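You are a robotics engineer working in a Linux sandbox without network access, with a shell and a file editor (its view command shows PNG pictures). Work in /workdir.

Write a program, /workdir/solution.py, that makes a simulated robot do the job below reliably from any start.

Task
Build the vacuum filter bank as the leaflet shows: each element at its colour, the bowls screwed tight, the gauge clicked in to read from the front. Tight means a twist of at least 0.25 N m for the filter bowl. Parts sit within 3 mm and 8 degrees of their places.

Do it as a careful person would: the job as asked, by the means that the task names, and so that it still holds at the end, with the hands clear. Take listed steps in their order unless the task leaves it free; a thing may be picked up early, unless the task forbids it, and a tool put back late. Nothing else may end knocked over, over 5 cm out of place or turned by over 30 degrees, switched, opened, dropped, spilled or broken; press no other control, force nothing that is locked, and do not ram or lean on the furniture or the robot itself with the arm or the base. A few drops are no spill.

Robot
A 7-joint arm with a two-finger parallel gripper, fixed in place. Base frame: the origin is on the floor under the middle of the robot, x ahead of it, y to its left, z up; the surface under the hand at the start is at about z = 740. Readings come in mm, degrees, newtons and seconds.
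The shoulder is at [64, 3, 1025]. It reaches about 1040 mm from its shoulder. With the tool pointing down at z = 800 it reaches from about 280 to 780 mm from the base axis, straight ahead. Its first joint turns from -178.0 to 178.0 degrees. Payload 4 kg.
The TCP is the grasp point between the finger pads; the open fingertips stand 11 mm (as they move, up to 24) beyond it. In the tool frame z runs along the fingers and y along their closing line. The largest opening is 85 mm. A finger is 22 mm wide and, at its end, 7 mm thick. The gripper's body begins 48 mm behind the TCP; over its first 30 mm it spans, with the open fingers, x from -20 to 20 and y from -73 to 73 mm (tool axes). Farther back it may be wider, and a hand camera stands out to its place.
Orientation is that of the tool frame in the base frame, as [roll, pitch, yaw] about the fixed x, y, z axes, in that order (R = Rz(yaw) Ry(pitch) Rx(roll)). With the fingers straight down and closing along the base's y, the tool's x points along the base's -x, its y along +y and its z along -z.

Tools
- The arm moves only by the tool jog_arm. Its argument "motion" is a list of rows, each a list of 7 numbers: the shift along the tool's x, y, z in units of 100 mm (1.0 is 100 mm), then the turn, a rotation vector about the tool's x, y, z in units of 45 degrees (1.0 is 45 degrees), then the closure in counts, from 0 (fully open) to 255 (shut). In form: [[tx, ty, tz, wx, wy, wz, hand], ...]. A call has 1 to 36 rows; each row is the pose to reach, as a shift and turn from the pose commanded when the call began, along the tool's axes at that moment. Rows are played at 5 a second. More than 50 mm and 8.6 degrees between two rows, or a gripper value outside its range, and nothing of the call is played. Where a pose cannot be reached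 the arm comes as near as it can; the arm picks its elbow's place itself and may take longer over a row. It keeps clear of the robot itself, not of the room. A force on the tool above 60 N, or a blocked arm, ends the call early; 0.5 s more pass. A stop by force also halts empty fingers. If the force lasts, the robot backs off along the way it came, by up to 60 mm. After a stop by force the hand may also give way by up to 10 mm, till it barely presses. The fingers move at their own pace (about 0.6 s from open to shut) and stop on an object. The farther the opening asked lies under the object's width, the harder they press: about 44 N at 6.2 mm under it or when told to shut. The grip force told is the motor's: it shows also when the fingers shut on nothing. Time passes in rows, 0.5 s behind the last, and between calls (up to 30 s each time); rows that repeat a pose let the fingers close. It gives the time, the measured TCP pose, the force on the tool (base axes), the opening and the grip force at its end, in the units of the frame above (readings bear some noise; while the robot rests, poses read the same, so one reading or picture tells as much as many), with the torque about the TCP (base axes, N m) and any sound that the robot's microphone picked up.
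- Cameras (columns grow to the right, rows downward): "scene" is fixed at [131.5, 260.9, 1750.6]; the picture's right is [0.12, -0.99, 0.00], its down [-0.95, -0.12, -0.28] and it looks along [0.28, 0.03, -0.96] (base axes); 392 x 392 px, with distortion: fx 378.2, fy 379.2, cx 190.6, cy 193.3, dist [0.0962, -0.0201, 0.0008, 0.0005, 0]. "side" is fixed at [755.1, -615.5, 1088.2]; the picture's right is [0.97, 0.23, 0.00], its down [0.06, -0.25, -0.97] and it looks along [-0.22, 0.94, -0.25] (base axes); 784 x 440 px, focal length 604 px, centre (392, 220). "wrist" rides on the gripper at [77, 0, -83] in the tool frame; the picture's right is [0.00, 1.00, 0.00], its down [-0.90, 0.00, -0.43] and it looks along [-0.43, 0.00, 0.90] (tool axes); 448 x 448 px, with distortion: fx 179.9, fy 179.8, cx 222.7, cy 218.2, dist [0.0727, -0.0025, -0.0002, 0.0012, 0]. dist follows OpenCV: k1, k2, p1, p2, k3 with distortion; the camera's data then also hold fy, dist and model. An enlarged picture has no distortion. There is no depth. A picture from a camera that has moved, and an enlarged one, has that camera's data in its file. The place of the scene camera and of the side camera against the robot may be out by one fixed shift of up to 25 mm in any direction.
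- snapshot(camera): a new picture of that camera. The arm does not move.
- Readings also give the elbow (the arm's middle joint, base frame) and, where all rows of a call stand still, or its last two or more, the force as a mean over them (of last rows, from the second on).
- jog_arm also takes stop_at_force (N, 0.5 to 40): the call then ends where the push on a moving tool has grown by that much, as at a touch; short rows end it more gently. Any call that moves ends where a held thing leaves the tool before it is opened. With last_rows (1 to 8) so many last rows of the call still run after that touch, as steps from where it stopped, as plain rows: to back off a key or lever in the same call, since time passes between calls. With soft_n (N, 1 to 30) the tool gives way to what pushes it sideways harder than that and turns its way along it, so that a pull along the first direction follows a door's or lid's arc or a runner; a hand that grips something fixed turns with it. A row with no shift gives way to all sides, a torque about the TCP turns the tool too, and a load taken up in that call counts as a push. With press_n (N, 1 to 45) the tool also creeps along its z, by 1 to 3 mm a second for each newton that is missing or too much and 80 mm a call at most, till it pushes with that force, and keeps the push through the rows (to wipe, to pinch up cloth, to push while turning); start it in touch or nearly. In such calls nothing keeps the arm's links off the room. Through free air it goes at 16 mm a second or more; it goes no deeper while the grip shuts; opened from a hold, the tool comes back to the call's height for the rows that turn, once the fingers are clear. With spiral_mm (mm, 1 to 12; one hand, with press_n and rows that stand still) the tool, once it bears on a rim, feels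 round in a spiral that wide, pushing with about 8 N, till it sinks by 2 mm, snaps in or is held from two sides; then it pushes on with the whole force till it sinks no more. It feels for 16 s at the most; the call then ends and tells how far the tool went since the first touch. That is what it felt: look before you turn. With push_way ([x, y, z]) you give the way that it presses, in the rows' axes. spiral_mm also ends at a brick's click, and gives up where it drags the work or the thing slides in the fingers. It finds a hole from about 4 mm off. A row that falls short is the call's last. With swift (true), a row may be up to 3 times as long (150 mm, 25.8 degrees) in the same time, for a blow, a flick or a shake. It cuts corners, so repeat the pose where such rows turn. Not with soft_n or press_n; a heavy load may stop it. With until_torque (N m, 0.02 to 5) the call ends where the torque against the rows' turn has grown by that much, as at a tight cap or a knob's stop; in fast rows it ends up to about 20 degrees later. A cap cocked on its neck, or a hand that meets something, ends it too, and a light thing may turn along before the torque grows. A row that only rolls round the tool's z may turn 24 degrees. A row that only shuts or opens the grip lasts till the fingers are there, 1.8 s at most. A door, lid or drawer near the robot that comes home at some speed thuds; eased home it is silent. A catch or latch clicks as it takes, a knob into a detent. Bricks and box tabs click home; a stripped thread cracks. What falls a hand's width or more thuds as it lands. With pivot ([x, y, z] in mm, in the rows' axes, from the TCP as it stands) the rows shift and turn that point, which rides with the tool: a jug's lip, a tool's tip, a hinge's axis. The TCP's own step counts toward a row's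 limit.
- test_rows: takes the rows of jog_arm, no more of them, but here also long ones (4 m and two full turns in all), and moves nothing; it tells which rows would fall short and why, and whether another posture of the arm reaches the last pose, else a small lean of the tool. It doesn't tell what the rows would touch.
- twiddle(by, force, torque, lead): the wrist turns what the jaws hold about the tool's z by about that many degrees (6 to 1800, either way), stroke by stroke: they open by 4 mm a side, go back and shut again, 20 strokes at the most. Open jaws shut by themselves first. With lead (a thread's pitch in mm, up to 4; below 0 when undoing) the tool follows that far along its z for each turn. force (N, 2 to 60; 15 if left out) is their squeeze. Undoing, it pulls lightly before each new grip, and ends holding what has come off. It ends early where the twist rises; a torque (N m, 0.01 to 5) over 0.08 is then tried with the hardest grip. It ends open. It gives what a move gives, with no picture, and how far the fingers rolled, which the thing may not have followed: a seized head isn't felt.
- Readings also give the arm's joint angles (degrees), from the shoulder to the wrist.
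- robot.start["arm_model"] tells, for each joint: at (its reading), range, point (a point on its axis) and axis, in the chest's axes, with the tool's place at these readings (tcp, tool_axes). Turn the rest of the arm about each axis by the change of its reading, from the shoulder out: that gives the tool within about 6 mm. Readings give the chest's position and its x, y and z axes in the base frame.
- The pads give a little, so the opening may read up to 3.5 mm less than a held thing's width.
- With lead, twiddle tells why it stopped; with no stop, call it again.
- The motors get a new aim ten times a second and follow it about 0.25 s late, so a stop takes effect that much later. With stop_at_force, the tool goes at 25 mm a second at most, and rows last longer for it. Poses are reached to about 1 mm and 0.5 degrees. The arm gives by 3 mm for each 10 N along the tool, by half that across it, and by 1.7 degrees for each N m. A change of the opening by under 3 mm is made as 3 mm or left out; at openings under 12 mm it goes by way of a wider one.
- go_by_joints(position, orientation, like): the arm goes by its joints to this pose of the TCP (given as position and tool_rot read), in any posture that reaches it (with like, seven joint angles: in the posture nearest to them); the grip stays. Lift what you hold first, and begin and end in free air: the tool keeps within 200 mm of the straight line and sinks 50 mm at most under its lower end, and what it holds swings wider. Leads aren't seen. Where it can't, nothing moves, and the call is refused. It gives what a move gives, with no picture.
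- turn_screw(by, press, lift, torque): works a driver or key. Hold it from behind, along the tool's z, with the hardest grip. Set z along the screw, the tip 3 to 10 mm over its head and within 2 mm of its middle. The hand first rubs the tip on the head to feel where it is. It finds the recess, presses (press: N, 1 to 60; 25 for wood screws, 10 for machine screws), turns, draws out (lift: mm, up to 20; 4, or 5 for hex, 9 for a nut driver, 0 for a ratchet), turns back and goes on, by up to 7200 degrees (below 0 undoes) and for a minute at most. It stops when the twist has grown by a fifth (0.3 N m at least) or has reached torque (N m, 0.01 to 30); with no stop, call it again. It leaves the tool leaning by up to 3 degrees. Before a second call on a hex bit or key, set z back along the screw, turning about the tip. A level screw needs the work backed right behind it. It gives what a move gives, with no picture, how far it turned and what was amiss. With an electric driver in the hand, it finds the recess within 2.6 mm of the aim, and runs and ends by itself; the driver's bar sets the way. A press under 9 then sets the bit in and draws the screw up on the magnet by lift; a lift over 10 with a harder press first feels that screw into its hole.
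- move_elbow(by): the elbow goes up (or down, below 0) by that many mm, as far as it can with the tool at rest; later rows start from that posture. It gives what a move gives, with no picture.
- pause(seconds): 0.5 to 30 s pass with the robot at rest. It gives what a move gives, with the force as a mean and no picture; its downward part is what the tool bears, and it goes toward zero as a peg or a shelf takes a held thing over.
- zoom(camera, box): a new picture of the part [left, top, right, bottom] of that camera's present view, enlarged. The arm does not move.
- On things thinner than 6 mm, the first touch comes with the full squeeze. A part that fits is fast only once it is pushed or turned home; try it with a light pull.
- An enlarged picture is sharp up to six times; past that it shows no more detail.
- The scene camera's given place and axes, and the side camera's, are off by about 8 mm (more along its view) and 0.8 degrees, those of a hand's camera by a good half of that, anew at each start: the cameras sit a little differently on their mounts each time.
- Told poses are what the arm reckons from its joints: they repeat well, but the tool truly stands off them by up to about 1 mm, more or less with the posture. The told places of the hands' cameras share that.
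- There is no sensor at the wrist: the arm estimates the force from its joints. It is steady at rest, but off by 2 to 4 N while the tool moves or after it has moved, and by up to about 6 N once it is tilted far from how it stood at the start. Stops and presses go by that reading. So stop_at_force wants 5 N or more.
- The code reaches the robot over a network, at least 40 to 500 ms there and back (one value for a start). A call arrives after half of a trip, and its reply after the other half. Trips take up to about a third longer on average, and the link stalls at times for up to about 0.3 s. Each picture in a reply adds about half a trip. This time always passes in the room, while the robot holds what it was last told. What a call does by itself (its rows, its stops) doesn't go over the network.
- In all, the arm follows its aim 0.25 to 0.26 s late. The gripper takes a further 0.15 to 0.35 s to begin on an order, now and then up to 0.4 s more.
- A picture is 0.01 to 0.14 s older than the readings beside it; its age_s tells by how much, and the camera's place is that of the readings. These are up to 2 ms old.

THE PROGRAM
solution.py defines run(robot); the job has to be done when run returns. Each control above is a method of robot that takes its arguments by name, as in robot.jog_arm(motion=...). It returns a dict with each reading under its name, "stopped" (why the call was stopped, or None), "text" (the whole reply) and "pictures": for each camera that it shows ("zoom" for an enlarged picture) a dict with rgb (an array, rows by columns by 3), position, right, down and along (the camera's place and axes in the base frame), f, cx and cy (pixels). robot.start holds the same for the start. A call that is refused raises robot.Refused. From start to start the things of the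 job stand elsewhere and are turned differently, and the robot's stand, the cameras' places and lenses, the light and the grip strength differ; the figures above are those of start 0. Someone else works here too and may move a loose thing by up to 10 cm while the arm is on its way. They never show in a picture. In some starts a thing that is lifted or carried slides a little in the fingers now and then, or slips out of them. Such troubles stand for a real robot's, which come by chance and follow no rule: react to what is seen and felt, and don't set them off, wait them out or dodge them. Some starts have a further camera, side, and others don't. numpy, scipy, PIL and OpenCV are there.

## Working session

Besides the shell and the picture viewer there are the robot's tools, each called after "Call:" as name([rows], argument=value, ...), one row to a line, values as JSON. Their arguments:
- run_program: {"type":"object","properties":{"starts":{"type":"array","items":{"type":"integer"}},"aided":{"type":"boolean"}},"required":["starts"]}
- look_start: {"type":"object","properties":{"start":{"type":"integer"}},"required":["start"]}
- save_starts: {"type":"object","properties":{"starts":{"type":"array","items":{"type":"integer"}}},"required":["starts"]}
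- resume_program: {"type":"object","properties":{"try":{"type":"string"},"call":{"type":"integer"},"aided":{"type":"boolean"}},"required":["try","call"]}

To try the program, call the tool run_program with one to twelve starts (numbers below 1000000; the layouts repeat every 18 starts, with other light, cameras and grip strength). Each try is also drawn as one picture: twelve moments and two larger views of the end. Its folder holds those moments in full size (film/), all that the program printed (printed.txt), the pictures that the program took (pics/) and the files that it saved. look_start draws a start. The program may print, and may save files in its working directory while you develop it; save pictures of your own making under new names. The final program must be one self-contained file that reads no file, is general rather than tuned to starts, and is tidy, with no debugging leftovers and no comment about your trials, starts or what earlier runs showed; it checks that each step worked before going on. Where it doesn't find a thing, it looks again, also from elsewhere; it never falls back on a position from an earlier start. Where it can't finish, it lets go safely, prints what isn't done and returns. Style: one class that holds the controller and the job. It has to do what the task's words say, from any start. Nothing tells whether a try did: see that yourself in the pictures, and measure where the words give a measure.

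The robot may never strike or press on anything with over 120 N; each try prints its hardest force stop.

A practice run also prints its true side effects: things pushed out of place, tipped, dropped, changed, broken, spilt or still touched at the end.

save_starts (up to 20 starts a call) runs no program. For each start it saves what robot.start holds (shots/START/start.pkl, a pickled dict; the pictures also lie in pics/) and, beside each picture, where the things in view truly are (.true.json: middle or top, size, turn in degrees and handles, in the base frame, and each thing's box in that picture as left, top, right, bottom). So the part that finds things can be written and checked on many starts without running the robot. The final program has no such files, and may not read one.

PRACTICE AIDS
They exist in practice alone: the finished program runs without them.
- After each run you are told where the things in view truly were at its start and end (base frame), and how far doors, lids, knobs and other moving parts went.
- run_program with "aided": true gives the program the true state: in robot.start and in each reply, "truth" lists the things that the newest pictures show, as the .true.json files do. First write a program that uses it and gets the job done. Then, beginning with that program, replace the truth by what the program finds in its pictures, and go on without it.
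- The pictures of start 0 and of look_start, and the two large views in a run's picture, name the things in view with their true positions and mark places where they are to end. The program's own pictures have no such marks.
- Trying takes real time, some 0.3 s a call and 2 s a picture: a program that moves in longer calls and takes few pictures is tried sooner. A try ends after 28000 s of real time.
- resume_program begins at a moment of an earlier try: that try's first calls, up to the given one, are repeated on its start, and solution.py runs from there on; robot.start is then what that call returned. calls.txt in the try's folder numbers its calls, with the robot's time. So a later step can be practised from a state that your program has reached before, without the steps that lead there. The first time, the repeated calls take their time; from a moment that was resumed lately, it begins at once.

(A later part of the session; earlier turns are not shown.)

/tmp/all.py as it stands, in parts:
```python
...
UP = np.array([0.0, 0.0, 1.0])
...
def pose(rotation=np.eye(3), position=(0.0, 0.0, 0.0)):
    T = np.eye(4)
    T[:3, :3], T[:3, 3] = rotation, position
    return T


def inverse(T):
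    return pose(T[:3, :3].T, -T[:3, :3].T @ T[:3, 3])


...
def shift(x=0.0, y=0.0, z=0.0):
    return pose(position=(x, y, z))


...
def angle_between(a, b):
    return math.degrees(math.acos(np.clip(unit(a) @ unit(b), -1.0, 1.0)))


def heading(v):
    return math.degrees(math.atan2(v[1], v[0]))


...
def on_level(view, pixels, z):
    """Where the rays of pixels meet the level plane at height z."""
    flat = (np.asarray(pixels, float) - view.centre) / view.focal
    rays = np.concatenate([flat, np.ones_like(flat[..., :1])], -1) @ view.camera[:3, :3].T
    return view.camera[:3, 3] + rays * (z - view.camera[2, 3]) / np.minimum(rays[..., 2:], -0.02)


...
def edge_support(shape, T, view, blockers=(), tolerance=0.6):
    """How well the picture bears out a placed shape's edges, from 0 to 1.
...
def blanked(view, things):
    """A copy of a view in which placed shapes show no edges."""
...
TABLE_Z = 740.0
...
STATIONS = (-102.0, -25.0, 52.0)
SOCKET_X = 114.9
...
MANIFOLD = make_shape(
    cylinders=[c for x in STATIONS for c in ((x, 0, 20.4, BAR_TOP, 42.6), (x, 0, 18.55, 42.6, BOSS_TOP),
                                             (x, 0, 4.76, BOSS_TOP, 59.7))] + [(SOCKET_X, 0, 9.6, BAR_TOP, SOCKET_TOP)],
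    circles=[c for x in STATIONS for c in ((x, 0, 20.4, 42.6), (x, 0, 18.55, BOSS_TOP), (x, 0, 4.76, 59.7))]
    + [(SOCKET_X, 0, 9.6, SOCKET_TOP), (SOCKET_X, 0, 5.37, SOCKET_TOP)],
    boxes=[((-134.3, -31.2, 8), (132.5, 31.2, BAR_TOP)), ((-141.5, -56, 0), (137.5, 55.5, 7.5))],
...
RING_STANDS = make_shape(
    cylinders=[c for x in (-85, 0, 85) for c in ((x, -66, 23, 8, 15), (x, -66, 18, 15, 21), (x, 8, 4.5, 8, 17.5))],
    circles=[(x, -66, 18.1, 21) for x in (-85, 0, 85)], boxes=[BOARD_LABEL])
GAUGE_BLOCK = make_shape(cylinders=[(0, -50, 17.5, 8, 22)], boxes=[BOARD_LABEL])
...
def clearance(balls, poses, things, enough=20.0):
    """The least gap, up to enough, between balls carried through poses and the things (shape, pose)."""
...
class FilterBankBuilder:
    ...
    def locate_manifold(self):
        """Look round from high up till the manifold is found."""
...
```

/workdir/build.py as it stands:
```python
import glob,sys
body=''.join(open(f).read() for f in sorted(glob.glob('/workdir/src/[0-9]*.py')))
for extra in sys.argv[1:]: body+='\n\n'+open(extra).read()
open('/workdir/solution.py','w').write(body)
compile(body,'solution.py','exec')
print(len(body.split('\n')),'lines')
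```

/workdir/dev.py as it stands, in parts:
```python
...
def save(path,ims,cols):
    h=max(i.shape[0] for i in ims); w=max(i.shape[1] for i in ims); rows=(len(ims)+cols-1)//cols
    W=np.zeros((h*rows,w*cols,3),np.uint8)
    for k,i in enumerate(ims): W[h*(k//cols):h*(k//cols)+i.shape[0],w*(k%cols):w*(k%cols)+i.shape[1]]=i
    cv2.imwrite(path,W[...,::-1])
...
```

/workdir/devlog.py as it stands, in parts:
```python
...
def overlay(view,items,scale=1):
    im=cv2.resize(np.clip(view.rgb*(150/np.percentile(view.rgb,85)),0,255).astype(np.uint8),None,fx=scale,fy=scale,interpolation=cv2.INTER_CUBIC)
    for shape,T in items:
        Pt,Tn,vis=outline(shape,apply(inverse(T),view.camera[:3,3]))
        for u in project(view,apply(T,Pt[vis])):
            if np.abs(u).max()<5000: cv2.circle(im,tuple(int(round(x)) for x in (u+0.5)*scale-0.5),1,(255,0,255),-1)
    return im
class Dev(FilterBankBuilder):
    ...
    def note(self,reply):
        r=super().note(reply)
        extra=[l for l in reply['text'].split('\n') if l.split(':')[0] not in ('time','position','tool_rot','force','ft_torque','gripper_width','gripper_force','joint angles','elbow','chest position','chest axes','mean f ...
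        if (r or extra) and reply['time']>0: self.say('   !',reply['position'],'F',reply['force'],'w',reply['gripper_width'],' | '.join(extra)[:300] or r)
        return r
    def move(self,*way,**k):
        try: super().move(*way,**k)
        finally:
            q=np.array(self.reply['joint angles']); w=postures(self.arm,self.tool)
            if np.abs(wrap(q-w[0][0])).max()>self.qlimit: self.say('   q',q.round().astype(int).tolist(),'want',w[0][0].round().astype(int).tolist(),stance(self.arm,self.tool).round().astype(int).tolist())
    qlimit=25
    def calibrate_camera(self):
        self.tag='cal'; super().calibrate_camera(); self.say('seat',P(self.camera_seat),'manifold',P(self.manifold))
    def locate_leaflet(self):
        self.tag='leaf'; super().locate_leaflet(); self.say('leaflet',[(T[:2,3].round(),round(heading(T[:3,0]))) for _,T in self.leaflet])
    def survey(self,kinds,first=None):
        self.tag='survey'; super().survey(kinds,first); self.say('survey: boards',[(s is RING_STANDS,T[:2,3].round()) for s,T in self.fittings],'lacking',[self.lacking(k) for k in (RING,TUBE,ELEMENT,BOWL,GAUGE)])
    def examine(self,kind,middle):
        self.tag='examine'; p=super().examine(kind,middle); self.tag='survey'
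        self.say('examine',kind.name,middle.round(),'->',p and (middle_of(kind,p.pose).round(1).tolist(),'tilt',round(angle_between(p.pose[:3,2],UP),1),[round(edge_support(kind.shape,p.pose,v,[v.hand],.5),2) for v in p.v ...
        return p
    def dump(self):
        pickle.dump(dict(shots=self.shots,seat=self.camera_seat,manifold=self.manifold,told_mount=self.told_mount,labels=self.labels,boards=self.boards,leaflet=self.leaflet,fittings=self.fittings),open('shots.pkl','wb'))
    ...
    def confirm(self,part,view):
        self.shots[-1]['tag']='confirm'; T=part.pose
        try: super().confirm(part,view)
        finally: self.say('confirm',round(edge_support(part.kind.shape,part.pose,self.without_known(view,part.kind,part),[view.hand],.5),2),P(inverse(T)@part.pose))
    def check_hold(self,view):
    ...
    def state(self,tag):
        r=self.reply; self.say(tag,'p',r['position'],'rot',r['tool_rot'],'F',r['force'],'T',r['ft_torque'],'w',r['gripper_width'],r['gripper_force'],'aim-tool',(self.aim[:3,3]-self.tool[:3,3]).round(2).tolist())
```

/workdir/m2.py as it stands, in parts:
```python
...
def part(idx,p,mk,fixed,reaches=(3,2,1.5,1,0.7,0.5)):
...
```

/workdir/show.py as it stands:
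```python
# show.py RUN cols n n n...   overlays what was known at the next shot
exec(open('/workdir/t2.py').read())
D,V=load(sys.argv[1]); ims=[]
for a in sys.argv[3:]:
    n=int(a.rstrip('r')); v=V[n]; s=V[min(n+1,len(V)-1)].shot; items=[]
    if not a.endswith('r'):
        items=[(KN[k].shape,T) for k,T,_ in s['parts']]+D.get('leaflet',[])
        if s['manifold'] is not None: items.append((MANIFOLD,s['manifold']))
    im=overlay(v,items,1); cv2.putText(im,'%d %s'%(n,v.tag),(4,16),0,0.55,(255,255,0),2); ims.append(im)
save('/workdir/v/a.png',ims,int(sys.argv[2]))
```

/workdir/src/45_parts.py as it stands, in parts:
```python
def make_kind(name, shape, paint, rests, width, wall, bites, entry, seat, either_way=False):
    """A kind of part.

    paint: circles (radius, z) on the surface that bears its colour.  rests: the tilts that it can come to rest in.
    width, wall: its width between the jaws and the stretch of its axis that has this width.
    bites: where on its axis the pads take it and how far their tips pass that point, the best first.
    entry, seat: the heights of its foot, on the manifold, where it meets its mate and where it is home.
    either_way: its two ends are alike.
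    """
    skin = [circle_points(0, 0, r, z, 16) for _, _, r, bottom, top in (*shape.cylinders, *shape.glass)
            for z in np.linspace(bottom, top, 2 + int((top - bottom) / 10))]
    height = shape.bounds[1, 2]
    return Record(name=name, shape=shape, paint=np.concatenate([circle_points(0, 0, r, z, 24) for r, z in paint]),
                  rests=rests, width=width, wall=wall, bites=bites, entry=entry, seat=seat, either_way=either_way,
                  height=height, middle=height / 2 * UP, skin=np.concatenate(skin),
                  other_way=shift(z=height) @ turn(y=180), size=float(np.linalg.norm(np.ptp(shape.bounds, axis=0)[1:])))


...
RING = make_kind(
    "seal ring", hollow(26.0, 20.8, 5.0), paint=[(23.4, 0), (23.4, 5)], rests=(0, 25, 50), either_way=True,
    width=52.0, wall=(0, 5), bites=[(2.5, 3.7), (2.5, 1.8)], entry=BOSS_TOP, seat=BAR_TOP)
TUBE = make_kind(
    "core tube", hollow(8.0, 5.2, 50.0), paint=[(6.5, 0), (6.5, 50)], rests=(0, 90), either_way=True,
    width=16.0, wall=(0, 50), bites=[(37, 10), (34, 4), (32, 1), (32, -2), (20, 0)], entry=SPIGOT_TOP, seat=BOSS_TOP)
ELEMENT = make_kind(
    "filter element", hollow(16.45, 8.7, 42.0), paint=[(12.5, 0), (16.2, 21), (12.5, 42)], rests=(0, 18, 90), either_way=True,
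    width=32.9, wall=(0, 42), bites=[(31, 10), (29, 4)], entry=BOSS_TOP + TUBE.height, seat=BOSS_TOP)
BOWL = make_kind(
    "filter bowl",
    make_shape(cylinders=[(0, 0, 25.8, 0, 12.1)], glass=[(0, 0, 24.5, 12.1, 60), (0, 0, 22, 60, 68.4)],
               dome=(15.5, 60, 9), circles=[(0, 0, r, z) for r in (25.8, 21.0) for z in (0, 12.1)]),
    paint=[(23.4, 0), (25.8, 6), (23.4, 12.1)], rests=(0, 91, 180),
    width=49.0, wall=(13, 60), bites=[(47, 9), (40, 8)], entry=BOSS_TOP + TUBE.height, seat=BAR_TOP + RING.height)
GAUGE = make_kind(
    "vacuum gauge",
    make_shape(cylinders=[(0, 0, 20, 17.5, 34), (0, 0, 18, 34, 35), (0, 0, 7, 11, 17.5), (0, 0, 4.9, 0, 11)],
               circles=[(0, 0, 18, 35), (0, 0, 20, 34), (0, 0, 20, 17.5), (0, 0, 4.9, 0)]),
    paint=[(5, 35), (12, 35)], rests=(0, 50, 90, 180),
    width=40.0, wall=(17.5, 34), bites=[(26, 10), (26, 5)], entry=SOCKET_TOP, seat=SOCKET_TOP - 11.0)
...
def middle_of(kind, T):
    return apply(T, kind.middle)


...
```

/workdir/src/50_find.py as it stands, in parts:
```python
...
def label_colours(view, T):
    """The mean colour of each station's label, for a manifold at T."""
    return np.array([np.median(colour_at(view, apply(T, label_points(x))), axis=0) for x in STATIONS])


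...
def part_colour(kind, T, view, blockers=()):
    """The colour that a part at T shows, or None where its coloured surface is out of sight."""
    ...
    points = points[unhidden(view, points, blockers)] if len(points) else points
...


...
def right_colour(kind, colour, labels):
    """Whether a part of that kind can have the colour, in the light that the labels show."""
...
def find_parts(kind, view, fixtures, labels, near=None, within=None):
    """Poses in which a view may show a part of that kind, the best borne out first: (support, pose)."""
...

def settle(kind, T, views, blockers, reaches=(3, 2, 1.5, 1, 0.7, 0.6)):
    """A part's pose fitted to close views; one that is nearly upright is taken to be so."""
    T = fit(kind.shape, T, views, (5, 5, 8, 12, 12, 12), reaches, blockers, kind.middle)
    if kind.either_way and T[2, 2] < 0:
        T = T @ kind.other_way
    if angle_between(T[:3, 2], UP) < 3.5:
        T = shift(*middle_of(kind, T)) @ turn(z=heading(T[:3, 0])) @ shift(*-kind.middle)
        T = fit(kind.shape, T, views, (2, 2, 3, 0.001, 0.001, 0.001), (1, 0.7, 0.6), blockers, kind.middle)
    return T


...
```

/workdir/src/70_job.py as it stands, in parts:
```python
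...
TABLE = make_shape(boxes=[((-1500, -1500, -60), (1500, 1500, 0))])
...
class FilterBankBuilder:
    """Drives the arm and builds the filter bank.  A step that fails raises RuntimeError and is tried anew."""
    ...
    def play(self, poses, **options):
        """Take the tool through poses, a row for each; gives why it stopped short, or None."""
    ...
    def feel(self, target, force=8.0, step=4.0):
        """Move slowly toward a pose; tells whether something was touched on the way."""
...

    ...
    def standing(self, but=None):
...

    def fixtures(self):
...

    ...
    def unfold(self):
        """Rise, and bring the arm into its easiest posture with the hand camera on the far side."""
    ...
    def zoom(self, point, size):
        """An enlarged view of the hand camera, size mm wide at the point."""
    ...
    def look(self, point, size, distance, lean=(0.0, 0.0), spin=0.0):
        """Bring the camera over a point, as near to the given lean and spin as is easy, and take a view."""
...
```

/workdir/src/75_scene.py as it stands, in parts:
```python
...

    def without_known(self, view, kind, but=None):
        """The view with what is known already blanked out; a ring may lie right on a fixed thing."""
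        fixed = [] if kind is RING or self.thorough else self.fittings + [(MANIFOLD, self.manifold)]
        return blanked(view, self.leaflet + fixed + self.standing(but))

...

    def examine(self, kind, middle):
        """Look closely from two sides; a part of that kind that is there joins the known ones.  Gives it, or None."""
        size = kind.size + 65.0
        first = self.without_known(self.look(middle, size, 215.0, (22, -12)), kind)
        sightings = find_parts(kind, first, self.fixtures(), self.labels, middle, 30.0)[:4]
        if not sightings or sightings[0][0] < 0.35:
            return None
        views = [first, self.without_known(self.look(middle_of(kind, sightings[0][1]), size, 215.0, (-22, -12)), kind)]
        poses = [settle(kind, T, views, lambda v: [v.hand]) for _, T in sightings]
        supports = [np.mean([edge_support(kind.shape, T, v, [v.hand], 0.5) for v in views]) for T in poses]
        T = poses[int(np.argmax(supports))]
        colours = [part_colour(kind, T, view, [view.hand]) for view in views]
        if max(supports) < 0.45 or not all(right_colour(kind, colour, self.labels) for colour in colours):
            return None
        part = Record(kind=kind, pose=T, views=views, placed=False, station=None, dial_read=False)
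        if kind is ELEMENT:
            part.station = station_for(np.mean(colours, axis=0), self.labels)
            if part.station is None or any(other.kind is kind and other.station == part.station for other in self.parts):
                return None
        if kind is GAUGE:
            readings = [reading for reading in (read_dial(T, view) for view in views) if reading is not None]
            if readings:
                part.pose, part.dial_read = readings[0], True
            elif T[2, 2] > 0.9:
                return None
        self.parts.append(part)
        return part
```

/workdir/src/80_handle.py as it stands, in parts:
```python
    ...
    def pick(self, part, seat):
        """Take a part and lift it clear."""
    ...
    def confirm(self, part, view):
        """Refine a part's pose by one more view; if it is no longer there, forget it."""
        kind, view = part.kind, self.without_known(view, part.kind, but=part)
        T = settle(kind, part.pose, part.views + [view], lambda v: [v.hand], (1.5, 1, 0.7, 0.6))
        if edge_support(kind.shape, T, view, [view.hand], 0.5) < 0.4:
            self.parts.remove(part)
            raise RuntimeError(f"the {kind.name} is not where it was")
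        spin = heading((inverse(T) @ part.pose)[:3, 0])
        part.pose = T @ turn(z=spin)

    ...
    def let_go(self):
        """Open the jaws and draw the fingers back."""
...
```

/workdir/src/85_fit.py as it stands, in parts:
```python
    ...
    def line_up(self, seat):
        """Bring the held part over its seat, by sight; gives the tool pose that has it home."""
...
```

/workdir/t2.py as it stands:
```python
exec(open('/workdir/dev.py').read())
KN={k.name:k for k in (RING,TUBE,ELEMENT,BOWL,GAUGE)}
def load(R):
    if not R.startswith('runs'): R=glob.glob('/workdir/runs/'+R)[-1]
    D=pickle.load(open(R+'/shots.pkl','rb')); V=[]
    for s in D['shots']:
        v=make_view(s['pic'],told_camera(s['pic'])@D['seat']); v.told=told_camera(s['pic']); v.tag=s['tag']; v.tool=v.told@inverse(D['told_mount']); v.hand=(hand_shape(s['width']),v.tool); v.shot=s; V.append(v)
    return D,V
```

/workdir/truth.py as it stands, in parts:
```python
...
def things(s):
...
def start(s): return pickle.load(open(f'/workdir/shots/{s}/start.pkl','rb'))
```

```bash
cd /workdir; head -c 2500 runs/011_start10/calls.txt; echo; grep "   q " runs/011_start10/printed.txt | cut -c1-160 | tail -18; python3 -c "
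import pickle
s=pickle.load(open('shots/0/start.pkl','rb')); print(s['arm_model']); print(s['text'])"
```

```text
1 2.0 s jog_arm
2 9.3 s go_by_joints
3 10.6 s jog_arm
4 10.8 s snapshot
5 39.1 s jog_arm
6 39.3 s zoom
7 49.9 s jog_arm
8 50.1 s zoom
9 53.8 s jog_arm
10 54.0 s zoom
11 56.8 s jog_arm
12 57.0 s zoom
13 59.9 s jog_arm
14 60.1 s zoom
15 66.7 s jog_arm
16 67.0 s zoom
17 69.8 s jog_arm
18 70.0 s zoom
19 74.8 s jog_arm
20 75.0 s zoom
21 79.9 s jog_arm
22 80.1 s zoom
23 85.3 s jog_arm
24 85.5 s zoom
25 89.6 s jog_arm
26 89.8 s zoom
27 101.1 s jog_arm
28 101.3 s zoom
29 106.2 s jog_arm
30 106.4 s zoom
31 110.0 s jog_arm
32 110.2 s zoom
33 113.9 s jog_arm
34 114.1 s zoom
35 117.9 s jog_arm
36 118.3 s zoom
37 122.5 s jog_arm
38 122.8 s zoom
39 130.5 s jog_arm
40 130.9 s zoom
41 134.5 s jog_arm
42 134.7 s zoom
43 138.2 s jog_arm
44 138.4 s zoom
45 142.0 s jog_arm
46 142.2 s zoom
47 145.8 s jog_arm
48 146.0 s zoom
49 149.6 s jog_arm
50 149.8 s zoom
51 169.7 s jog_arm
52 169.9 s zoom
53 173.7 s jog_arm
54 173.9 s zoom
55 177.2 s jog_arm
56 177.4 s zoom
57 181.2 s jog_arm
58 181.4 s zoom
59 184.6 s jog_arm
60 184.8 s zoom
61 188.6 s jog_arm
62 188.8 s zoom
63 192.2 s jog_arm
64 192.5 s zoom
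65 196.1 s jog_arm
66 196.4 s zoom
67 207.2 s jog_arm
68 207.4 s zoom
69 210.9 s jog_arm
70 211.1 s zoom
71 214.4 s jog_arm
72 214.6 s zoom
73 218.1 s jog_arm
74 218.3 s zoom
75 221.8 s jog_arm
76 222.0 s zoom
77 225.2 s jog_arm
78 225.4 s zoom
79 233.1 s jog_arm
80 233.3 s zoom
81 236.8 s jog_arm
82 237.0 s zoom
83 240.5 s jog_arm
84 240.7 s zoom
85 245.1 s jog_arm
86 245.3 s zoom
87 250.6 s jog_arm
88 250.8 s zoom
89 256.3 s jog_arm
90 256.5 s zoom
91 260.4 s jog_arm
92 260.6 s zoom
93 263.9 s jog_arm
94 264.1 s zoom
95 280.4 s jog_arm
96 280.6 s zoom
97 283.9 s jog_arm
98 284.1 s zoom
99 288.9 s jog_arm
100 289.1 s zoom
101 292.2 s jog_arm
102 292.4 s zoom
103 307.0 s jog_arm
104 307.3 s zoom
105 311.8 s jog_arm
106 312.0 s zoom
107 323.4 s jog_arm
108 323.6 s zoom
109 327.3 s jog_arm
110 327.5 s zoom
111 333.9 s jog_arm
112 334.1 s zoom
113 337.2 s jog_arm
114 337.4 s zoom
115 344.0 s jog_arm
116 344.2 s zoom
117 356.1 s jog_arm
118 356.3 s zoom
119 357.8 s jog_arm
120 363.2 s jog_arm
121 365.2 s jog_arm
122 366.4 s jog_arm

[  222 #35]    q [-30, 44, 55, 96, -64, 74, 64] want [-62, 35, 0, 95, -32, 51, 41] [-48, 520, 890, 23, -10, 6]
[  225 #36]    q [18, 57, 79, 96, -42, 56, 23] want [-23, 34, 0, 95, 33, 51, -40] [-37, 522, 896, -23, -11, -5]
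[  233 #37]    q [35, 29, 46, 122, -56, 58, 78] want [1, 24, 0, 121, -39, 42, 59] [21, 377, 872, 23, -9, 8]
[  237 #38]    q [105, 42, 75, 122, -26, 38, 10] want [56, 23, 0, 121, 39, 43, -58] [36, 378, 880, -24, -9, -6]
[  240 #39]    q [50, 24, 44, 129, -54, 54, 81] want [17, 20, 0, 128, -40, 41, 65] [40, 332, 871, 23, -8, 9]
[  245 #40]    q [134, 56, 97, 129, -48, 51, 35] want [79, 19, 0, 127, 39, 42, -63] [56, 331, 880, -24, -9, -8]
[  251 #41]    q [-46, 44, 65, 132, -42, 78, 114] want [-90, 29, 0, 131, -23, 55, 78] [-58, 184, 852, 33, 16, 27]
[  256 #42]    q [90, 32, 76, 90, -35, 75, 33] want [44, 19, 0, 88, 0, 65, 0] [44, 478, 1026, 0, -8, 1]
[  260 #43]    q [44, 51, 66, 50, -49, 92, 23] want [21, 42, 0, 49, 0, 82, 0] [21, 638, 1028, 0, -8, 0]
[  264 #44]    q [47, 32, 85, 95, -37, 76, 37] want [-5, 15, 0, 93, 0, 64, 0] [-6, 449, 1029, 0, -8, 1]
[  280 #45]    q [20, 44, 56, 102, -66, 72, 69] want [-14, 34, 0, 100, -35, 47, 45] [1, 498, 872, 23, -10, 6]
[  284 #46]    q [69, 58, 80, 102, -45, 54, 25] want [27, 34, 0, 100, 35, 48, -45] [12, 499, 875, -23, -10, -5]
[  289 #47]    q [-29, 58, 65, 25, -57, 101, 13] want [-40, 54, 0, 23, 0, 94, 0] [-40, 694, 1032, 0, -8, 0]
[  292 #48]    q [-43, 54, 71, 44, -55, 96, 22] want [-63, 45, 0, 43, 0, 84, 0] [-63, 654, 1032, 0, -8, 0]
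[  312 #50]    q [-14, -4, 46, 113, 3, 61, -2] want [-62, -2, 0, 112, 0, 61, 1] [-62, 327, 1029, 0, -8, 1]
[  323 #51]    q [-55, 31, 26, 109, -50, 54, 63] want [-73, 30, 0, 108, -37, 45, 51] [-56, 452, 875, 23, -10, 6]
[  327 #52]    q [9, 38, 56, 110, -11, 38, -4] want [-27, 29, 0, 109, 37, 45, -49] [-44, 449, 879, -23, -10, -5]
[  344 #55]    q [-39, 52, 34, 51, -35, 52, 17] want [-51, 50, 0, 50, 0, 48, 0] [-51, 796, 978, 0, -32, 0]
{'at': [124.43, -43.95, 80.82, 91.74, 43.47, 95.03, 137.75], 'range': [[-175.0, 175.0], [-126.0, 126.0], [-175.0, 175.0], [2.0, 145.0], [-175.0, 175.0], [-117.0, 117.0], [-175.0, 175.0]], 'point': [[60.0, 0.0, -128.4], [64.4, 3.0, 0.0], [152.2, -113.8, 151.5], [231.4, -231.1, 307.3], [381.6, -88.3, 330.2], [459.6, -17.2, 339.6], [459.6, -16.9, 172.1]], 'axis': [[0.0, 0.0, 1.0], [-0.8249, -0.5653, 0.0], [-0.3924, 0.5725, -0.7199], [-0.5334, 0.496, 0.6852], [-0.7371, -0.6699, -0.0888], [-0.6726, 0.74, -0.0001], [-0.001, -0.0008, 1.0]], 'slides': [False, False, False, False, False, False, False], 'tcp': [459.8, -16.8, 30.1], 'tool_axes': [[-1.0, -0.0003, -0.001], [-0.0003, 1.0, 0.0008], [0.001, 0.0008, -1.0]]}
time: 0.0
position: [459.9, -17.1, 1054.6]
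tool_rot: [-180.0, 0.1, 180.0]
force: [0.0, 0.0, 0.0]
ft_torque: [0.0, 0.0, 0.0]
gripper_width: 85.2
gripper_force: 0.0
joint angles: [124.4, -44.0, 80.8, 91.7, 43.5, 95.0, 137.8]
elbow: [231.0, -230.9, 1331.7]
chest position: [0.0, -0.1, 1024.8]
chest axes: [[1.0, 0.0, 0.0], [0.0, 1.0, 0.0], [0.0, 0.0, 1.0]]
```

```bash
cd /workdir; python3 show.py 011_start10 3 12 13 14 52r 53r 57
```

```text
(no output)
```

View /workdir/v/a.png

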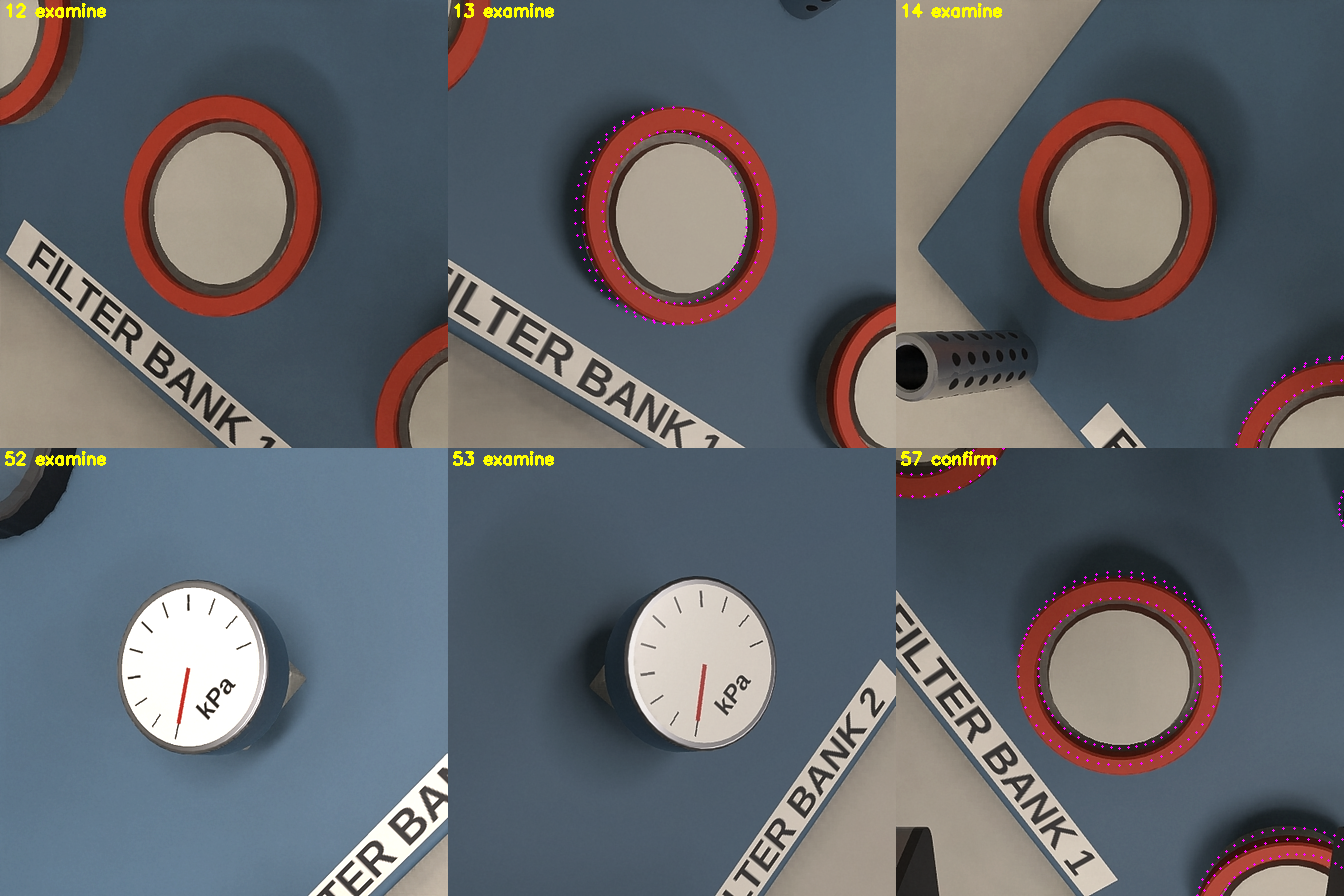

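```bash
cd /workdir; python3 - <<'E'
import re
p='src/50_find.py'; s=open(p).read()
s=s.replace('''def settle(kind, T, views, blockers, reaches''','''def at_true_height(kind, T, views, blockers):
    """A pose seen in the first view, slid along its line of sight to where the views bear it out best."""
    sight = views[0].camera[:3, 3] - middle_of(kind, T)
    poses = [shift(*(rise * sight / sight[2])) @ T for rise in range(-12, 50, 2)]
    return max(poses, key=lambda P: sum(edge_support(kind.shape, P, view, blockers(view), 1.0) for view in views))


def settle(kind, T, views, blockers, reaches''')
open(p,'w').write(s)
p='src/75_scene.py'; s=open(p).read()
a=s.index('    def without_known'); b=s.index('    def survey')
s=s[:a]+'''    def in_the_way(self, kind, but=None):
        """The known things that a loose part of that kind cannot reach into."""
        fittings = [(shape, T) for shape, T in self.fittings if not (kind is GAUGE and shape is GAUGE_BLOCK)]
        return fittings + [(MANIFOLD, self.manifold)] + self.standing(but)

    def without_known(self, view, kind):
        """The view with what is known already blanked out; a ring may lie right on a fixed thing."""
        known = self.standing() if kind is RING or self.thorough else self.in_the_way(kind)
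        return blanked(view, self.leaflet + known)

    def blockers(self, but=None):
        """A function that gives, for a view, all that may hide a part in it."""
        return lambda view: [view.hand, (MANIFOLD, self.manifold)] + self.fittings + self.standing(but)

'''+s[b:]
a=s.index('    def examine'); b=s.index('        part = Record(kind=kind')
s=s[:a]+'''    def examine(self, kind, middle):
        """Look closely from two sides; a part of that kind that is there joins the known ones.  Gives it, or None."""
        size, blockers = kind.size + 65.0, self.blockers()
        first = self.look(middle, size, 215.0, (22, -12))
        alike = [(kind.shape, part.pose) for part in self.parts if part.kind is kind]
        sightings = find_parts(kind, blanked(first, self.leaflet + alike), self.fixtures(), self.labels, middle, 30.0)[:5]
        if not sightings or sightings[0][0] < 0.35:
            return None
        views = [first, self.look(middle_of(kind, sightings[0][1]), size, 215.0, (-22, -12))]
        poses = [settle(kind, at_true_height(kind, T, views, blockers), views, blockers) for _, T in sightings]
        supports = [np.mean([edge_support(kind.shape, T, view, blockers(view), 0.5) for view in views])
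                    * (clearance(kind.balls, [T], self.surroundings + self.boards + self.in_the_way(kind)) > -3.0)
                    for T in poses]
        T = poses[int(np.argmax(supports))]
        colours = [part_colour(kind, T, view, blockers(view)) for view in views]
        if max(supports) < 0.45 or not all(right_colour(kind, colour, self.labels) for colour in colours):
            return None
'''+s[b:]
open(p,'w').write(s)
p='src/45_parts.py'; s=open(p).read()
s=s.replace('''    height = shape.bounds[1, 2]
''','''    skin, height = np.concatenate(skin), shape.bounds[1, 2]
''').replace("skin=np.concatenate(skin),","skin=skin, balls=np.column_stack([skin, np.zeros(len(skin))]),")
open(p,'w').write(s)
p='src/80_handle.py'; s=open(p).read()
s=s.replace('''        kind, view = part.kind, self.without_known(view, part.kind, but=part)
        T = settle(kind, part.pose, part.views + [view], lambda v: [v.hand], (1.5, 1, 0.7, 0.6))
        if edge_support(kind.shape, T, view, [view.hand], 0.5) < 0.4:''','''        kind, blockers = part.kind, self.blockers(but=part)
        T = settle(kind, part.pose, part.views + [view], blockers, (1.5, 1, 0.7, 0.6))
        if edge_support(kind.shape, T, view, blockers(view), 0.5) < 0.4:''')
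open(p,'w').write(s)
p='devlog.py'; s=open(p).read()
s=s.replace("self.without_known(view,part.kind,part),[view.hand],.5)","view,self.blockers(part)(view),.5)").replace("qlimit=25","qlimit=115")
s=s.replace("edge_support(kind.shape,p.pose,v,[v.hand],.5)","edge_support(kind.shape,p.pose,v,self.blockers(p)(v),.5)")
open(p,'w').write(s)
E
cat > t6.py <<'E'
# offline examine on stored pairs: t6.py RUN kind:n ...
exec(open('/workdir/t2.py').read())
import time
D,V=load(sys.argv[1])
K={'r':RING,'t':TUBE,'e':ELEMENT,'b':BOWL,'g':GAUGE}
for a in sys.argv[2:]:
    kind=K[a[0]]; n=int(a[1:]); s=V[n].shot
    d=FilterBankBuilder.__new__(FilterBankBuilder)
    d.manifold=s['manifold']; d.labels=D['labels']; d.boards=D['boards']; d.fittings=D['fittings']; d.leaflet=D['leaflet']; d.held=None; d.thorough=False
    d.surroundings=[(TABLE,shift(z=TABLE_Z))]
    d.parts=[Record(kind=KN[k],pose=T,placed=p,station=None) for k,T,p in s['parts']]
    it=iter(V[n:n+2]); d.look=lambda *a:next(it)
    v=V[n]; mid=on_level(v,v.size/2,760)
    t=time.time(); p=d.examine(kind,mid)
    print(a,p and (middle_of(kind,p.pose).round(1).tolist(),'tilt',round(angle_between(p.pose[:3,2],UP),1),[round(edge_support(kind.shape,p.pose,v,d.blockers(p)(v),.5),2) for v in p.views],p.station,p.dial_read and round(heading(p.pose[:3,0]),1)),'%.1fs'%(time.time()-t))
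E
python3 t6.py 011_start10 r12 r14 r16 e18 g24 g26 g30 b32 t38 t40 t46 g52; python3 -c "
from truth import *
for t in things(10): print(t)" | cut -c1-150 | head -20
```

```text
r12 ([382.4, 219.9, 759.5], 'tilt', 0.0, [0.89, 0.91], None, False) 2.6s
r14 ([382.0, 305.0, 759.5], 'tilt', 0.0, [0.89, 0.92], None, False) 2.7s
r16 ([382.4, 134.9, 759.6], 'tilt', 0.0, [0.88, 0.9], None, False) 2.8s
e18 ([512.4, 167.0, 768.0], 'tilt', 0.0, [0.84, 0.81], 0, False) 3.3s
g24 None 3.7s
g26 None 3.7s
g30 ([399.0, -400.4, 784.8], 'tilt', 178.5, [0.6, 0.58], None, False) 2.9s
b32 ([503.6, -485.6, 783.0], 'tilt', 0.0, [0.72, 0.72], None, False) 1.0s
t38 ([456.3, 219.9, 771.9], 'tilt', 0.0, [0.75, 0.81], None, False) 1.4s
t40 ([330.2, 304.2, 771.9], 'tilt', 0.0, [0.75, 0.61], None, False) 1.7s
t46 ([630.6, 65.9, 764.4], 'tilt', 0.0, [0.74, 0.69], None, False) 1.7s
g52 ([399.0, -400.5, 785.1], 'tilt', 178.3, [0.61, 0.55], None, False) 2.2s
{'name': 'core tube', 'centre': [330.0, 304.0, 773.0], 'size': [16.0, 16.0, 50.0], 'yaw': 171.0, 'tilt': 0, 'foot_top_z': [748.0, 798.0], 'box': [279,
{'name': 'core tube', 'centre': [456.0, 220.0, 773.0], 'size': [16.0, 16.0, 50.0], 'yaw': 90.0, 'tilt': 0, 'foot_top_z': [748.0, 798.0], 'box': [336, 
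{'name': 'core tube', 'centre': [630.0, 66.0, 765.0], 'size': [16.0, 16.0, 50.0], 'yaw': 76.0, 'tilt': 0, 'foot_top_z': [740.0, 790.0], 'box': [424, 2
{'name': 'filter bowl', 'centre': [503.0, -485.0, 782.0], 'size': [52.0, 52.0, 69.0], 'yaw': 90.0, 'tilt': 0, 'foot_top_z': [748.0, 817.0], 'box': [48
{'name': 'filter bowl', 'centre': [503.0, -400.0, 782.0], 'size': [52.0, 52.0, 69.0], 'yaw': 90.0, 'tilt': 0, 'foot_top_z': [748.0, 817.0], 'box': [45
{'name': 'filter bowl', 'centre': [503.0, -315.0, 782.0], 'size': [52.0, 52.0, 69.0], 'yaw': 90.0, 'tilt': 0, 'foot_top_z': [748.0, 817.0], 'box': [43
{'name': 'filter manifold', 'centre': [447.0, -92.0, 770.0], 'size': [292.0, 112.0, 61.0], 'yaw': -95.0, 'tilt': 0, 'foot_top_z': [740.0, 801.0], 'box
{'name': 'green filter element', 'centre': [528.0, 220.0, 769.0], 'size': [33.0, 33.0, 42.0], 'yaw': 90.0, 'tilt': 0, 'foot_top_z': [748.0, 790.0], 'b
{'name': 'leaflet', 'centre': [783.0, -86.0, 873.0], 'size': [420.0, 193.0, 265.0], 'yaw': -87.0, 'tilt': 0, 'foot_top_z': [740.0, 1005.0], 'box': [43
{'name': 'parts board', 'centre': [448.0, 220.0, 750.0], 'size': [260.0, 240.0, 21.0], 'yaw': -90.0, 'tilt': 0, 'foot_top_z': [740.0, 761.0], 'box': [
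{'name': 'seal ring', 'centre': [382.0, 135.0, 760.0], 'size': [52.0, 52.0, 5.0], 'yaw': 90.0, 'tilt': 0, 'foot_top_z': [758.0, 763.0], 'box': [309, 2
{'name': 'seal ring', 'centre': [382.0, 220.0, 760.0], 'size': [52.0, 52.0, 5.0], 'yaw': 90.0, 'tilt': 0, 'foot_top_z': [758.0, 763.0], 'box': [300, 2
{'name': 'seal ring', 'centre': [382.0, 305.0, 760.0], 'size': [52.0, 52.0, 5.0], 'yaw': 90.0, 'tilt': 0, 'foot_top_z': [758.0, 763.0], 'box': [293, 1
{'name': 'vacuum gauge', 'centre': [398.0, -400.0, 768.0], 'size': [40.0, 40.0, 35.0], 'yaw': -90.0, 'tilt': 0, 'foot_top_z': [751.0, 786.0], 'box': [
{'name': 'white filter element', 'centre': [512.0, 167.0, 769.0], 'size': [33.0, 33.0, 42.0], 'yaw': 44.0, 'tilt': 0, 'foot_top_z': [748.0, 790.0], 'b
{'name': 'yellow filter element', 'centre': [531.0, 340.0, 769.0], 'size': [33.0, 33.0, 42.0], 'yaw': 50.0, 'tilt': 0, 'foot_top_z': [748.0, 790.0], '
```

```bash
cd /workdir; cat > /tmp/q.py <<'E'
exec(open('/workdir/t2.py').read())
D,V=load('011_start10'); kind=GAUGE
views=V[52:54]; fx=D['boards']+D['fittings']; bl=lambda v:[v.hand]+D['fittings']
S=find_parts(kind,views[0],fx,D['labels'],np.array([399,-400,760.]),30)
ims=[]
for s,T in S[:6]:
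    P=settle(kind,at_true_height(kind,T,views,bl),views,bl)
    print(round(s,2),round(angle_between(T[:3,2],UP)),middle_of(kind,T).round(),'->',round(angle_between(P[:3,2],UP)),middle_of(kind,P).round(1),[round(edge_support(kind.shape,P,v,bl(v),.5),2) for v in views])
T=shift(398.7,-400,750.3); T=settle(kind,T,views,bl); print(T[:3,3],angle_between(T[:3,2],UP),[round(edge_support(kind.shape,T,v,bl(v),.5),2) for v in views],[part_colour(kind,T,v) for v in views],D['labels'])
save('/workdir/v/a.png',[overlay(v,[(kind.shape,T)],3)[350:1000,300:1000] for v in views],2)
E
python3 /tmp/q.py
```

```text
0.88 0 [ 399. -400.  768.] -> 0 [ 398.7 -400.5  768.5] [0.82, 0.81]
0.55 41 [ 414. -393.  755.] -> 36 [ 409.9 -395.   759.6] [0.52, 0.29]
0.46 178 [ 402. -399.  777.] -> 178 [ 399.  -400.5  785.1] [0.61, 0.55]
0.42 47 [ 410. -390.  751.] -> 47 [ 408.8 -390.4  752.7] [0.4, 0.16]
0.38 50 [ 407. -402.  763.] -> 47 [ 402.2 -404.5  771. ] [0.42, 0.44]
0.35 84 [ 413. -394.  763.] -> 87 [ 408.1 -396.6  777.5] [0.29, 0.2]
[ 398.73058886 -400.47783062  750.98764841] 0.0 [0.82, 0.81] [array([221.00684, 211.99414, 202.00732], dtype=float32), array([225.18848, 215.38184, 205.68994], dtype=float32)] [[162.87524 156.86548 146.45728]
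 [180.81104 149.96973  42.11914]
 [ 69.81006 125.3916   81.24951]]
```

```bash
cd /workdir; cat >> t2.py <<'E'
_load=load
def load(R):
    D,V=_load(R)
    D['fittings']=[(RING_STANDS if len(s.cylinders)>2 else GAUGE_BLOCK,T) for s,T in D['fittings']]
    return D,V
E
python3 t6.py 011_start10 g30 g52
cat > exp5.py <<'E'
def run(robot):
    d=Dev(robot)
    try:
        d.unfold(); d.locate_manifold(); d.calibrate_camera(); d.locate_leaflet()
        d.survey((RING,ELEMENT,BOWL,GAUGE,TUBE))
        for kind in (RING,TUBE,ELEMENT,BOWL,GAUGE):
            for k,x in enumerate(STATIONS if kind is not GAUGE else [SOCKET_X]):
                part=[p for p in d.parts if p.kind is kind and not p.placed and p.station in (None,k)][0]
                seat=shift(x,0,kind.seat)
                d.pick(part,seat); tool=d.line_up(seat)
                d.move(shift(z=kind.entry-kind.seat+4)@tool); d.state('pre')
                t=d.feel(shift(z=-2)@tool,8.0,2.5); d.state('in %s %s'%(t,P(inverse(tool)@d.tool)))
                if k==0 and kind is not RING and kind is not BOWL:
                    for i in range(6):
                        d.play([shift(z=-1.5)@d.aim]*3); d.state(' push %s'%(P(inverse(tool)@d.tool)))
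                        if d.reply['force'][2]>22: break
                    d.play([shift(z=1)@d.tool]*3); d.state(' relax')
                if kind is BOWL:
                    for i in range(3):
                        r=robot.twiddle(by=720,force=20,torque=0.45,lead=2.0); d.note(r); d.aim=d.tool; d.state('twiddle %s'%P(inverse(tool)@d.tool))
                        if r['stopped'] or 'twist' in r['text']: break
                d.let_go(); part.placed=True; part.pose=d.manifold@seat
                v=d.zoom(middle_of(kind,part.pose),150); d.shots[-1]['tag']='after'
    except Exception: traceback.print_exc()
    d.dump()
E
python3 build.py devlog.py exp5.py
```

```text
g30 ([398.7, -400.4, 768.2], 'tilt', 0.0, [0.82, 0.84], None, -90.4) 3.6s
g52 ([398.7, -400.5, 768.5], 'tilt', 0.0, [0.82, 0.81], None, -90.3) 3.8s
1415 lines
```

Call:
run_program(starts=[10])

```text
start 10: the program ran to its end; ended at 259 s after 98 calls; force stops 0; side effects: none; picture: runs/012_start10/film.png
truly, at the start (base frame, mm): filter manifold middle [447.0, -92.0, 770.0], turned -95.0 degrees; seal ring middle [382.0, 305.0, 760.0], turned 90.0 degrees; core tube middle [330.0, 304.0, 773.0], turned 171.0 degrees; white filter element middle [512.0, 167.0, 769.0], turned 44.0 degrees; seal ring middle [382.0, 220.0, 760.0], turned 90.0 degrees; core tube middle [456.0, 220.0, 773.0], turned 90.0 degrees; yellow filter element middle [531.0, 340.0, 769.0], turned 50.0 degrees; seal ring middle [382.0, 135.0, 760.0], turned 90.0 degrees; core tube middle [630.0, 66.0, 765.0], turned 76.0 degrees; green filter element middle [528.0, 220.0, 769.0], turned 90.0 degrees; filter bowl middle [503.0, -315.0, 782.0], turned 90.0 degrees; filter bowl middle [503.0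, -400.0, 782.0], turned 90.0 degrees; filter bowl middle [503.0, -485.0, 782.0], turned 90.0 degrees; vacuum gauge middle [398.0, -400.0, 768.0], turned -90.0 degrees; parts board middle [448.0, 220.0, 750.0], turned -90.0 degrees; leaflet middle [783.0, -86.0, 873.0], turned -87.0 degrees
truly, at the end (base frame, mm): filter manifold middle [447.0, -92.0, 770.0], turned -95.0 degrees; seal ring middle [382.0, 304.0, 760.0], turned 90.0 degrees; core tube middle [330.0, 303.0, 773.0], turned 171.0 degrees; white filter element middle [513.0, 167.0, 769.0], turned 44.0 degrees; seal ring middle [383.0, 219.0, 765.0], turned 90.0 degrees; core tube middle [456.0, 219.0, 773.0], turned 90.0 degrees; yellow filter element middle [531.0, 340.0, 769.0], turned 51.0 degrees; seal ring middle [383.0, 134.0, 760.0], turned 90.0 degrees; core tube middle [630.0, 66.0, 765.0], turned 76.0 degrees; green filter element middle [528.0, 220.0, 769.0], turned 90.0 degrees; filter bowl middle [503.0, -315.0, 782.0], turned 90.0 degrees; filter bowl middle [503.0, -400.0, 782.0], turned 90.0 degrees; filter bowl middle [503.0, -485.0, 782.0], turned 90.0 degrees; vacuum gauge middle [398.0, -400.0, 768.0], turned -90.0 degrees; parts board middle [448.0, 219.0, 750.0], turned -90.0 degrees
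1.9] [0.0, 0.2, 0.0] manifold [447.8, -93.1, 739.6] [0.0, -0.2, -95.3]
[   66 #8] leaflet [(array([689.,  11.]), -88)]
[   96 #13] examine seal ring [381. 220. 754.] -> ([382.5, 219.9, 759.4], 'tilt', 0.0, [0.89, 0.9], None, False)
[  105 #15] examine seal ring [381. 306. 755.] -> ([381.7, 305.8, 757.7], 'tilt', 10.8, [0.64, 0.66], None, False)
[  113 #17] examine seal ring [380. 133. 753.] -> ([382.1, 135.7, 757.5], 'tilt', 10.9, [0.61, 0.66], None, False)
[  124 #19] examine filter element [516. 163. 764.] -> ([512.2, 166.9, 768.0], 'tilt', 0.0, [0.82, 0.82], 0, False)
[  132 #21] examine filter element [533. 219. 764.] -> ([528.2, 220.1, 768.1], 'tilt', 0.0, [0.8, 0.8], 2, False)
[  140 #23] examine filter element [532. 341. 764.] -> ([531.2, 340.1, 768.2], 'tilt', 0.0, [0.82, 0.84], 1, False)
[  154 #25] examine filter bowl [ 502. -319.  779.] -> ([503.6, -315.6, 783.1], 'tilt', 0.0, [0.7, 0.69], None, False)
[  162 #27] examine filter bowl [ 499. -401.  781.] -> ([503.5, -400.4, 783.1], 'tilt', 0.0, [0.71, 0.69], None, False)
[  170 #29] examine filter bowl [ 500. -482.  783.] -> ([503.3, -485.7, 783.1], 'tilt', 0.0, [0.71, 0.72], None, False)
[  184 #31] examine vacuum gauge [ 397. -400.  764.] -> ([398.4, -400.2, 768.8], 'tilt', 0.0, [0.8, 0.81], None, -90.2)
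[  195 #33] examine core tube [455. 220. 764.] -> ([456.2, 220.2, 772.0], 'tilt', 0.0, [0.79, 0.83], None, False)
[  204 #35] examine core tube [328. 306. 765.] -> ([330.1, 304.3, 771.8], 'tilt', 0.0, [0.73, 0.66], None, False)
[  210 #36] examine core tube [ 245. -112.  748.] -> None
[  217 #38] examine core tube [338. 140. 748.] -> None
[  224 #39] examine core tube [ 214. -112.  748.] -> None
[  245 #44] examine core tube [630.  65. 763.] -> ([630.6, 66.3, 764.3], 'tilt', 0.0, [0.79, 0.76], None, False)
[  245 #44] survey: boards [(False, array([ 449., -401.])), (True, array([448., 220.]))] lacking [0, 0, 0, 0, 0]
[  245 #44] grip seal ring at [382. 220. 757.] stance [34, 390, 777, 0, 0, 0] lean 0 0.1s
[  249 #45] confirm 0.8 [-0.1, 0.0, 0.0] [0.0, 0.0, 0.0]
[  259 #45]    ! [383.4, 219.6, 788.7] F [1.1, -1.1, 1.1] w 42.2 stopped in row 5: the held thing left the tool; the commanded pose is now the measured one
Traceback (most recent call last):
  File "solution.py", line 1399, in run
    d.pick(part,seat); tool=d.line_up(seat)
    ~~~~~~^^^^^^^^^^^
  File "solution.py", line 1195, in pick
    raise RuntimeError(f"the {kind.name} did not come up")
RuntimeError: the seal ring did not come up
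```

```bash
cd /workdir; ls runs/012_start10/film; tail -5 runs/012_start10/calls.txt; python3 - <<'E'
import cv2,glob
fs=sorted(glob.glob('/workdir/runs/012_start10/film/*')); print([cv2.imread(f).shape for f in fs if f.endswith('png')][-3:])
E
```

```text
00_0s.png
01_33s.png
02_58s.png
03_77s.png
04_96s.png
05_113s.png
06_137s.png
07_158s.png
08_181s.png
09_204s.png
10_245s.png
11_259s.png
94 249.3 s zoom
95 250.8 s jog_arm
96 256.1 s jog_arm
97 257.6 s jog_arm
98 259.0 s jog_arm
[(400, 640, 3), (400, 640, 3), (400, 640, 3)]
```

View /workdir/runs/012_start10/film.png

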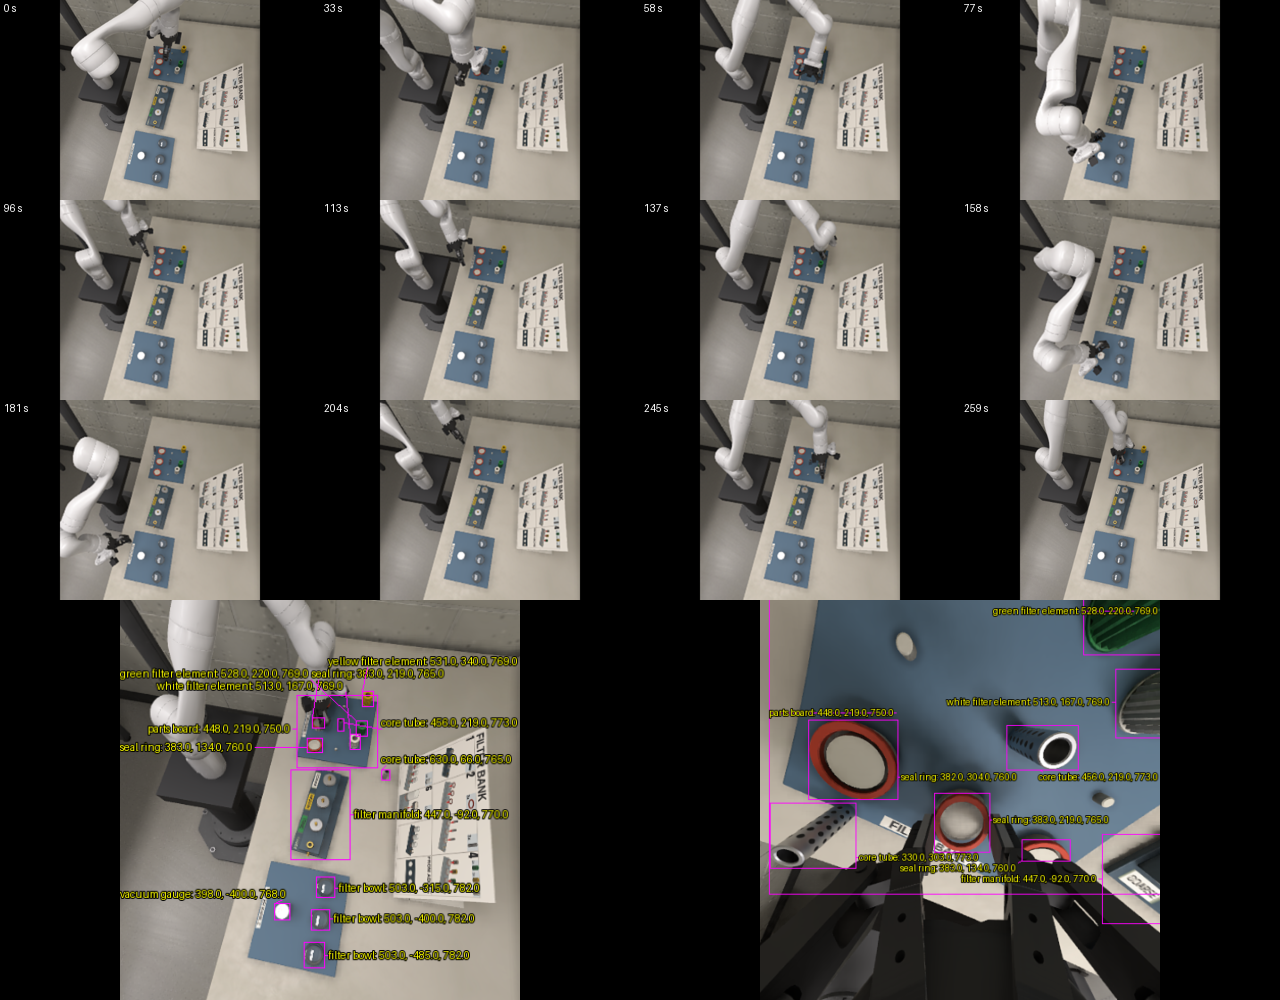

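```bash
cd /workdir; cat > solution.py <<'E'
def run(robot):
    def S(t,r): print(t,r['position'],'F',r['force'],'w',r['gripper_width'],r['gripper_force'],r['stopped'])
    def Z(): robot.zoom(camera='wrist',box=[160,190,290,320])
    S('start',robot.start); Z()
    for c in (90,100,110,122):
        S(c,robot.jog_arm(motion=[[0,0,0,0,0,0,c]]*4)); Z()
    for k in range(4):
        S('up',robot.jog_arm(motion=[[0,0,-0.03,0,0,0,122]]*3)); Z()
E
```

```text
(no output)
```

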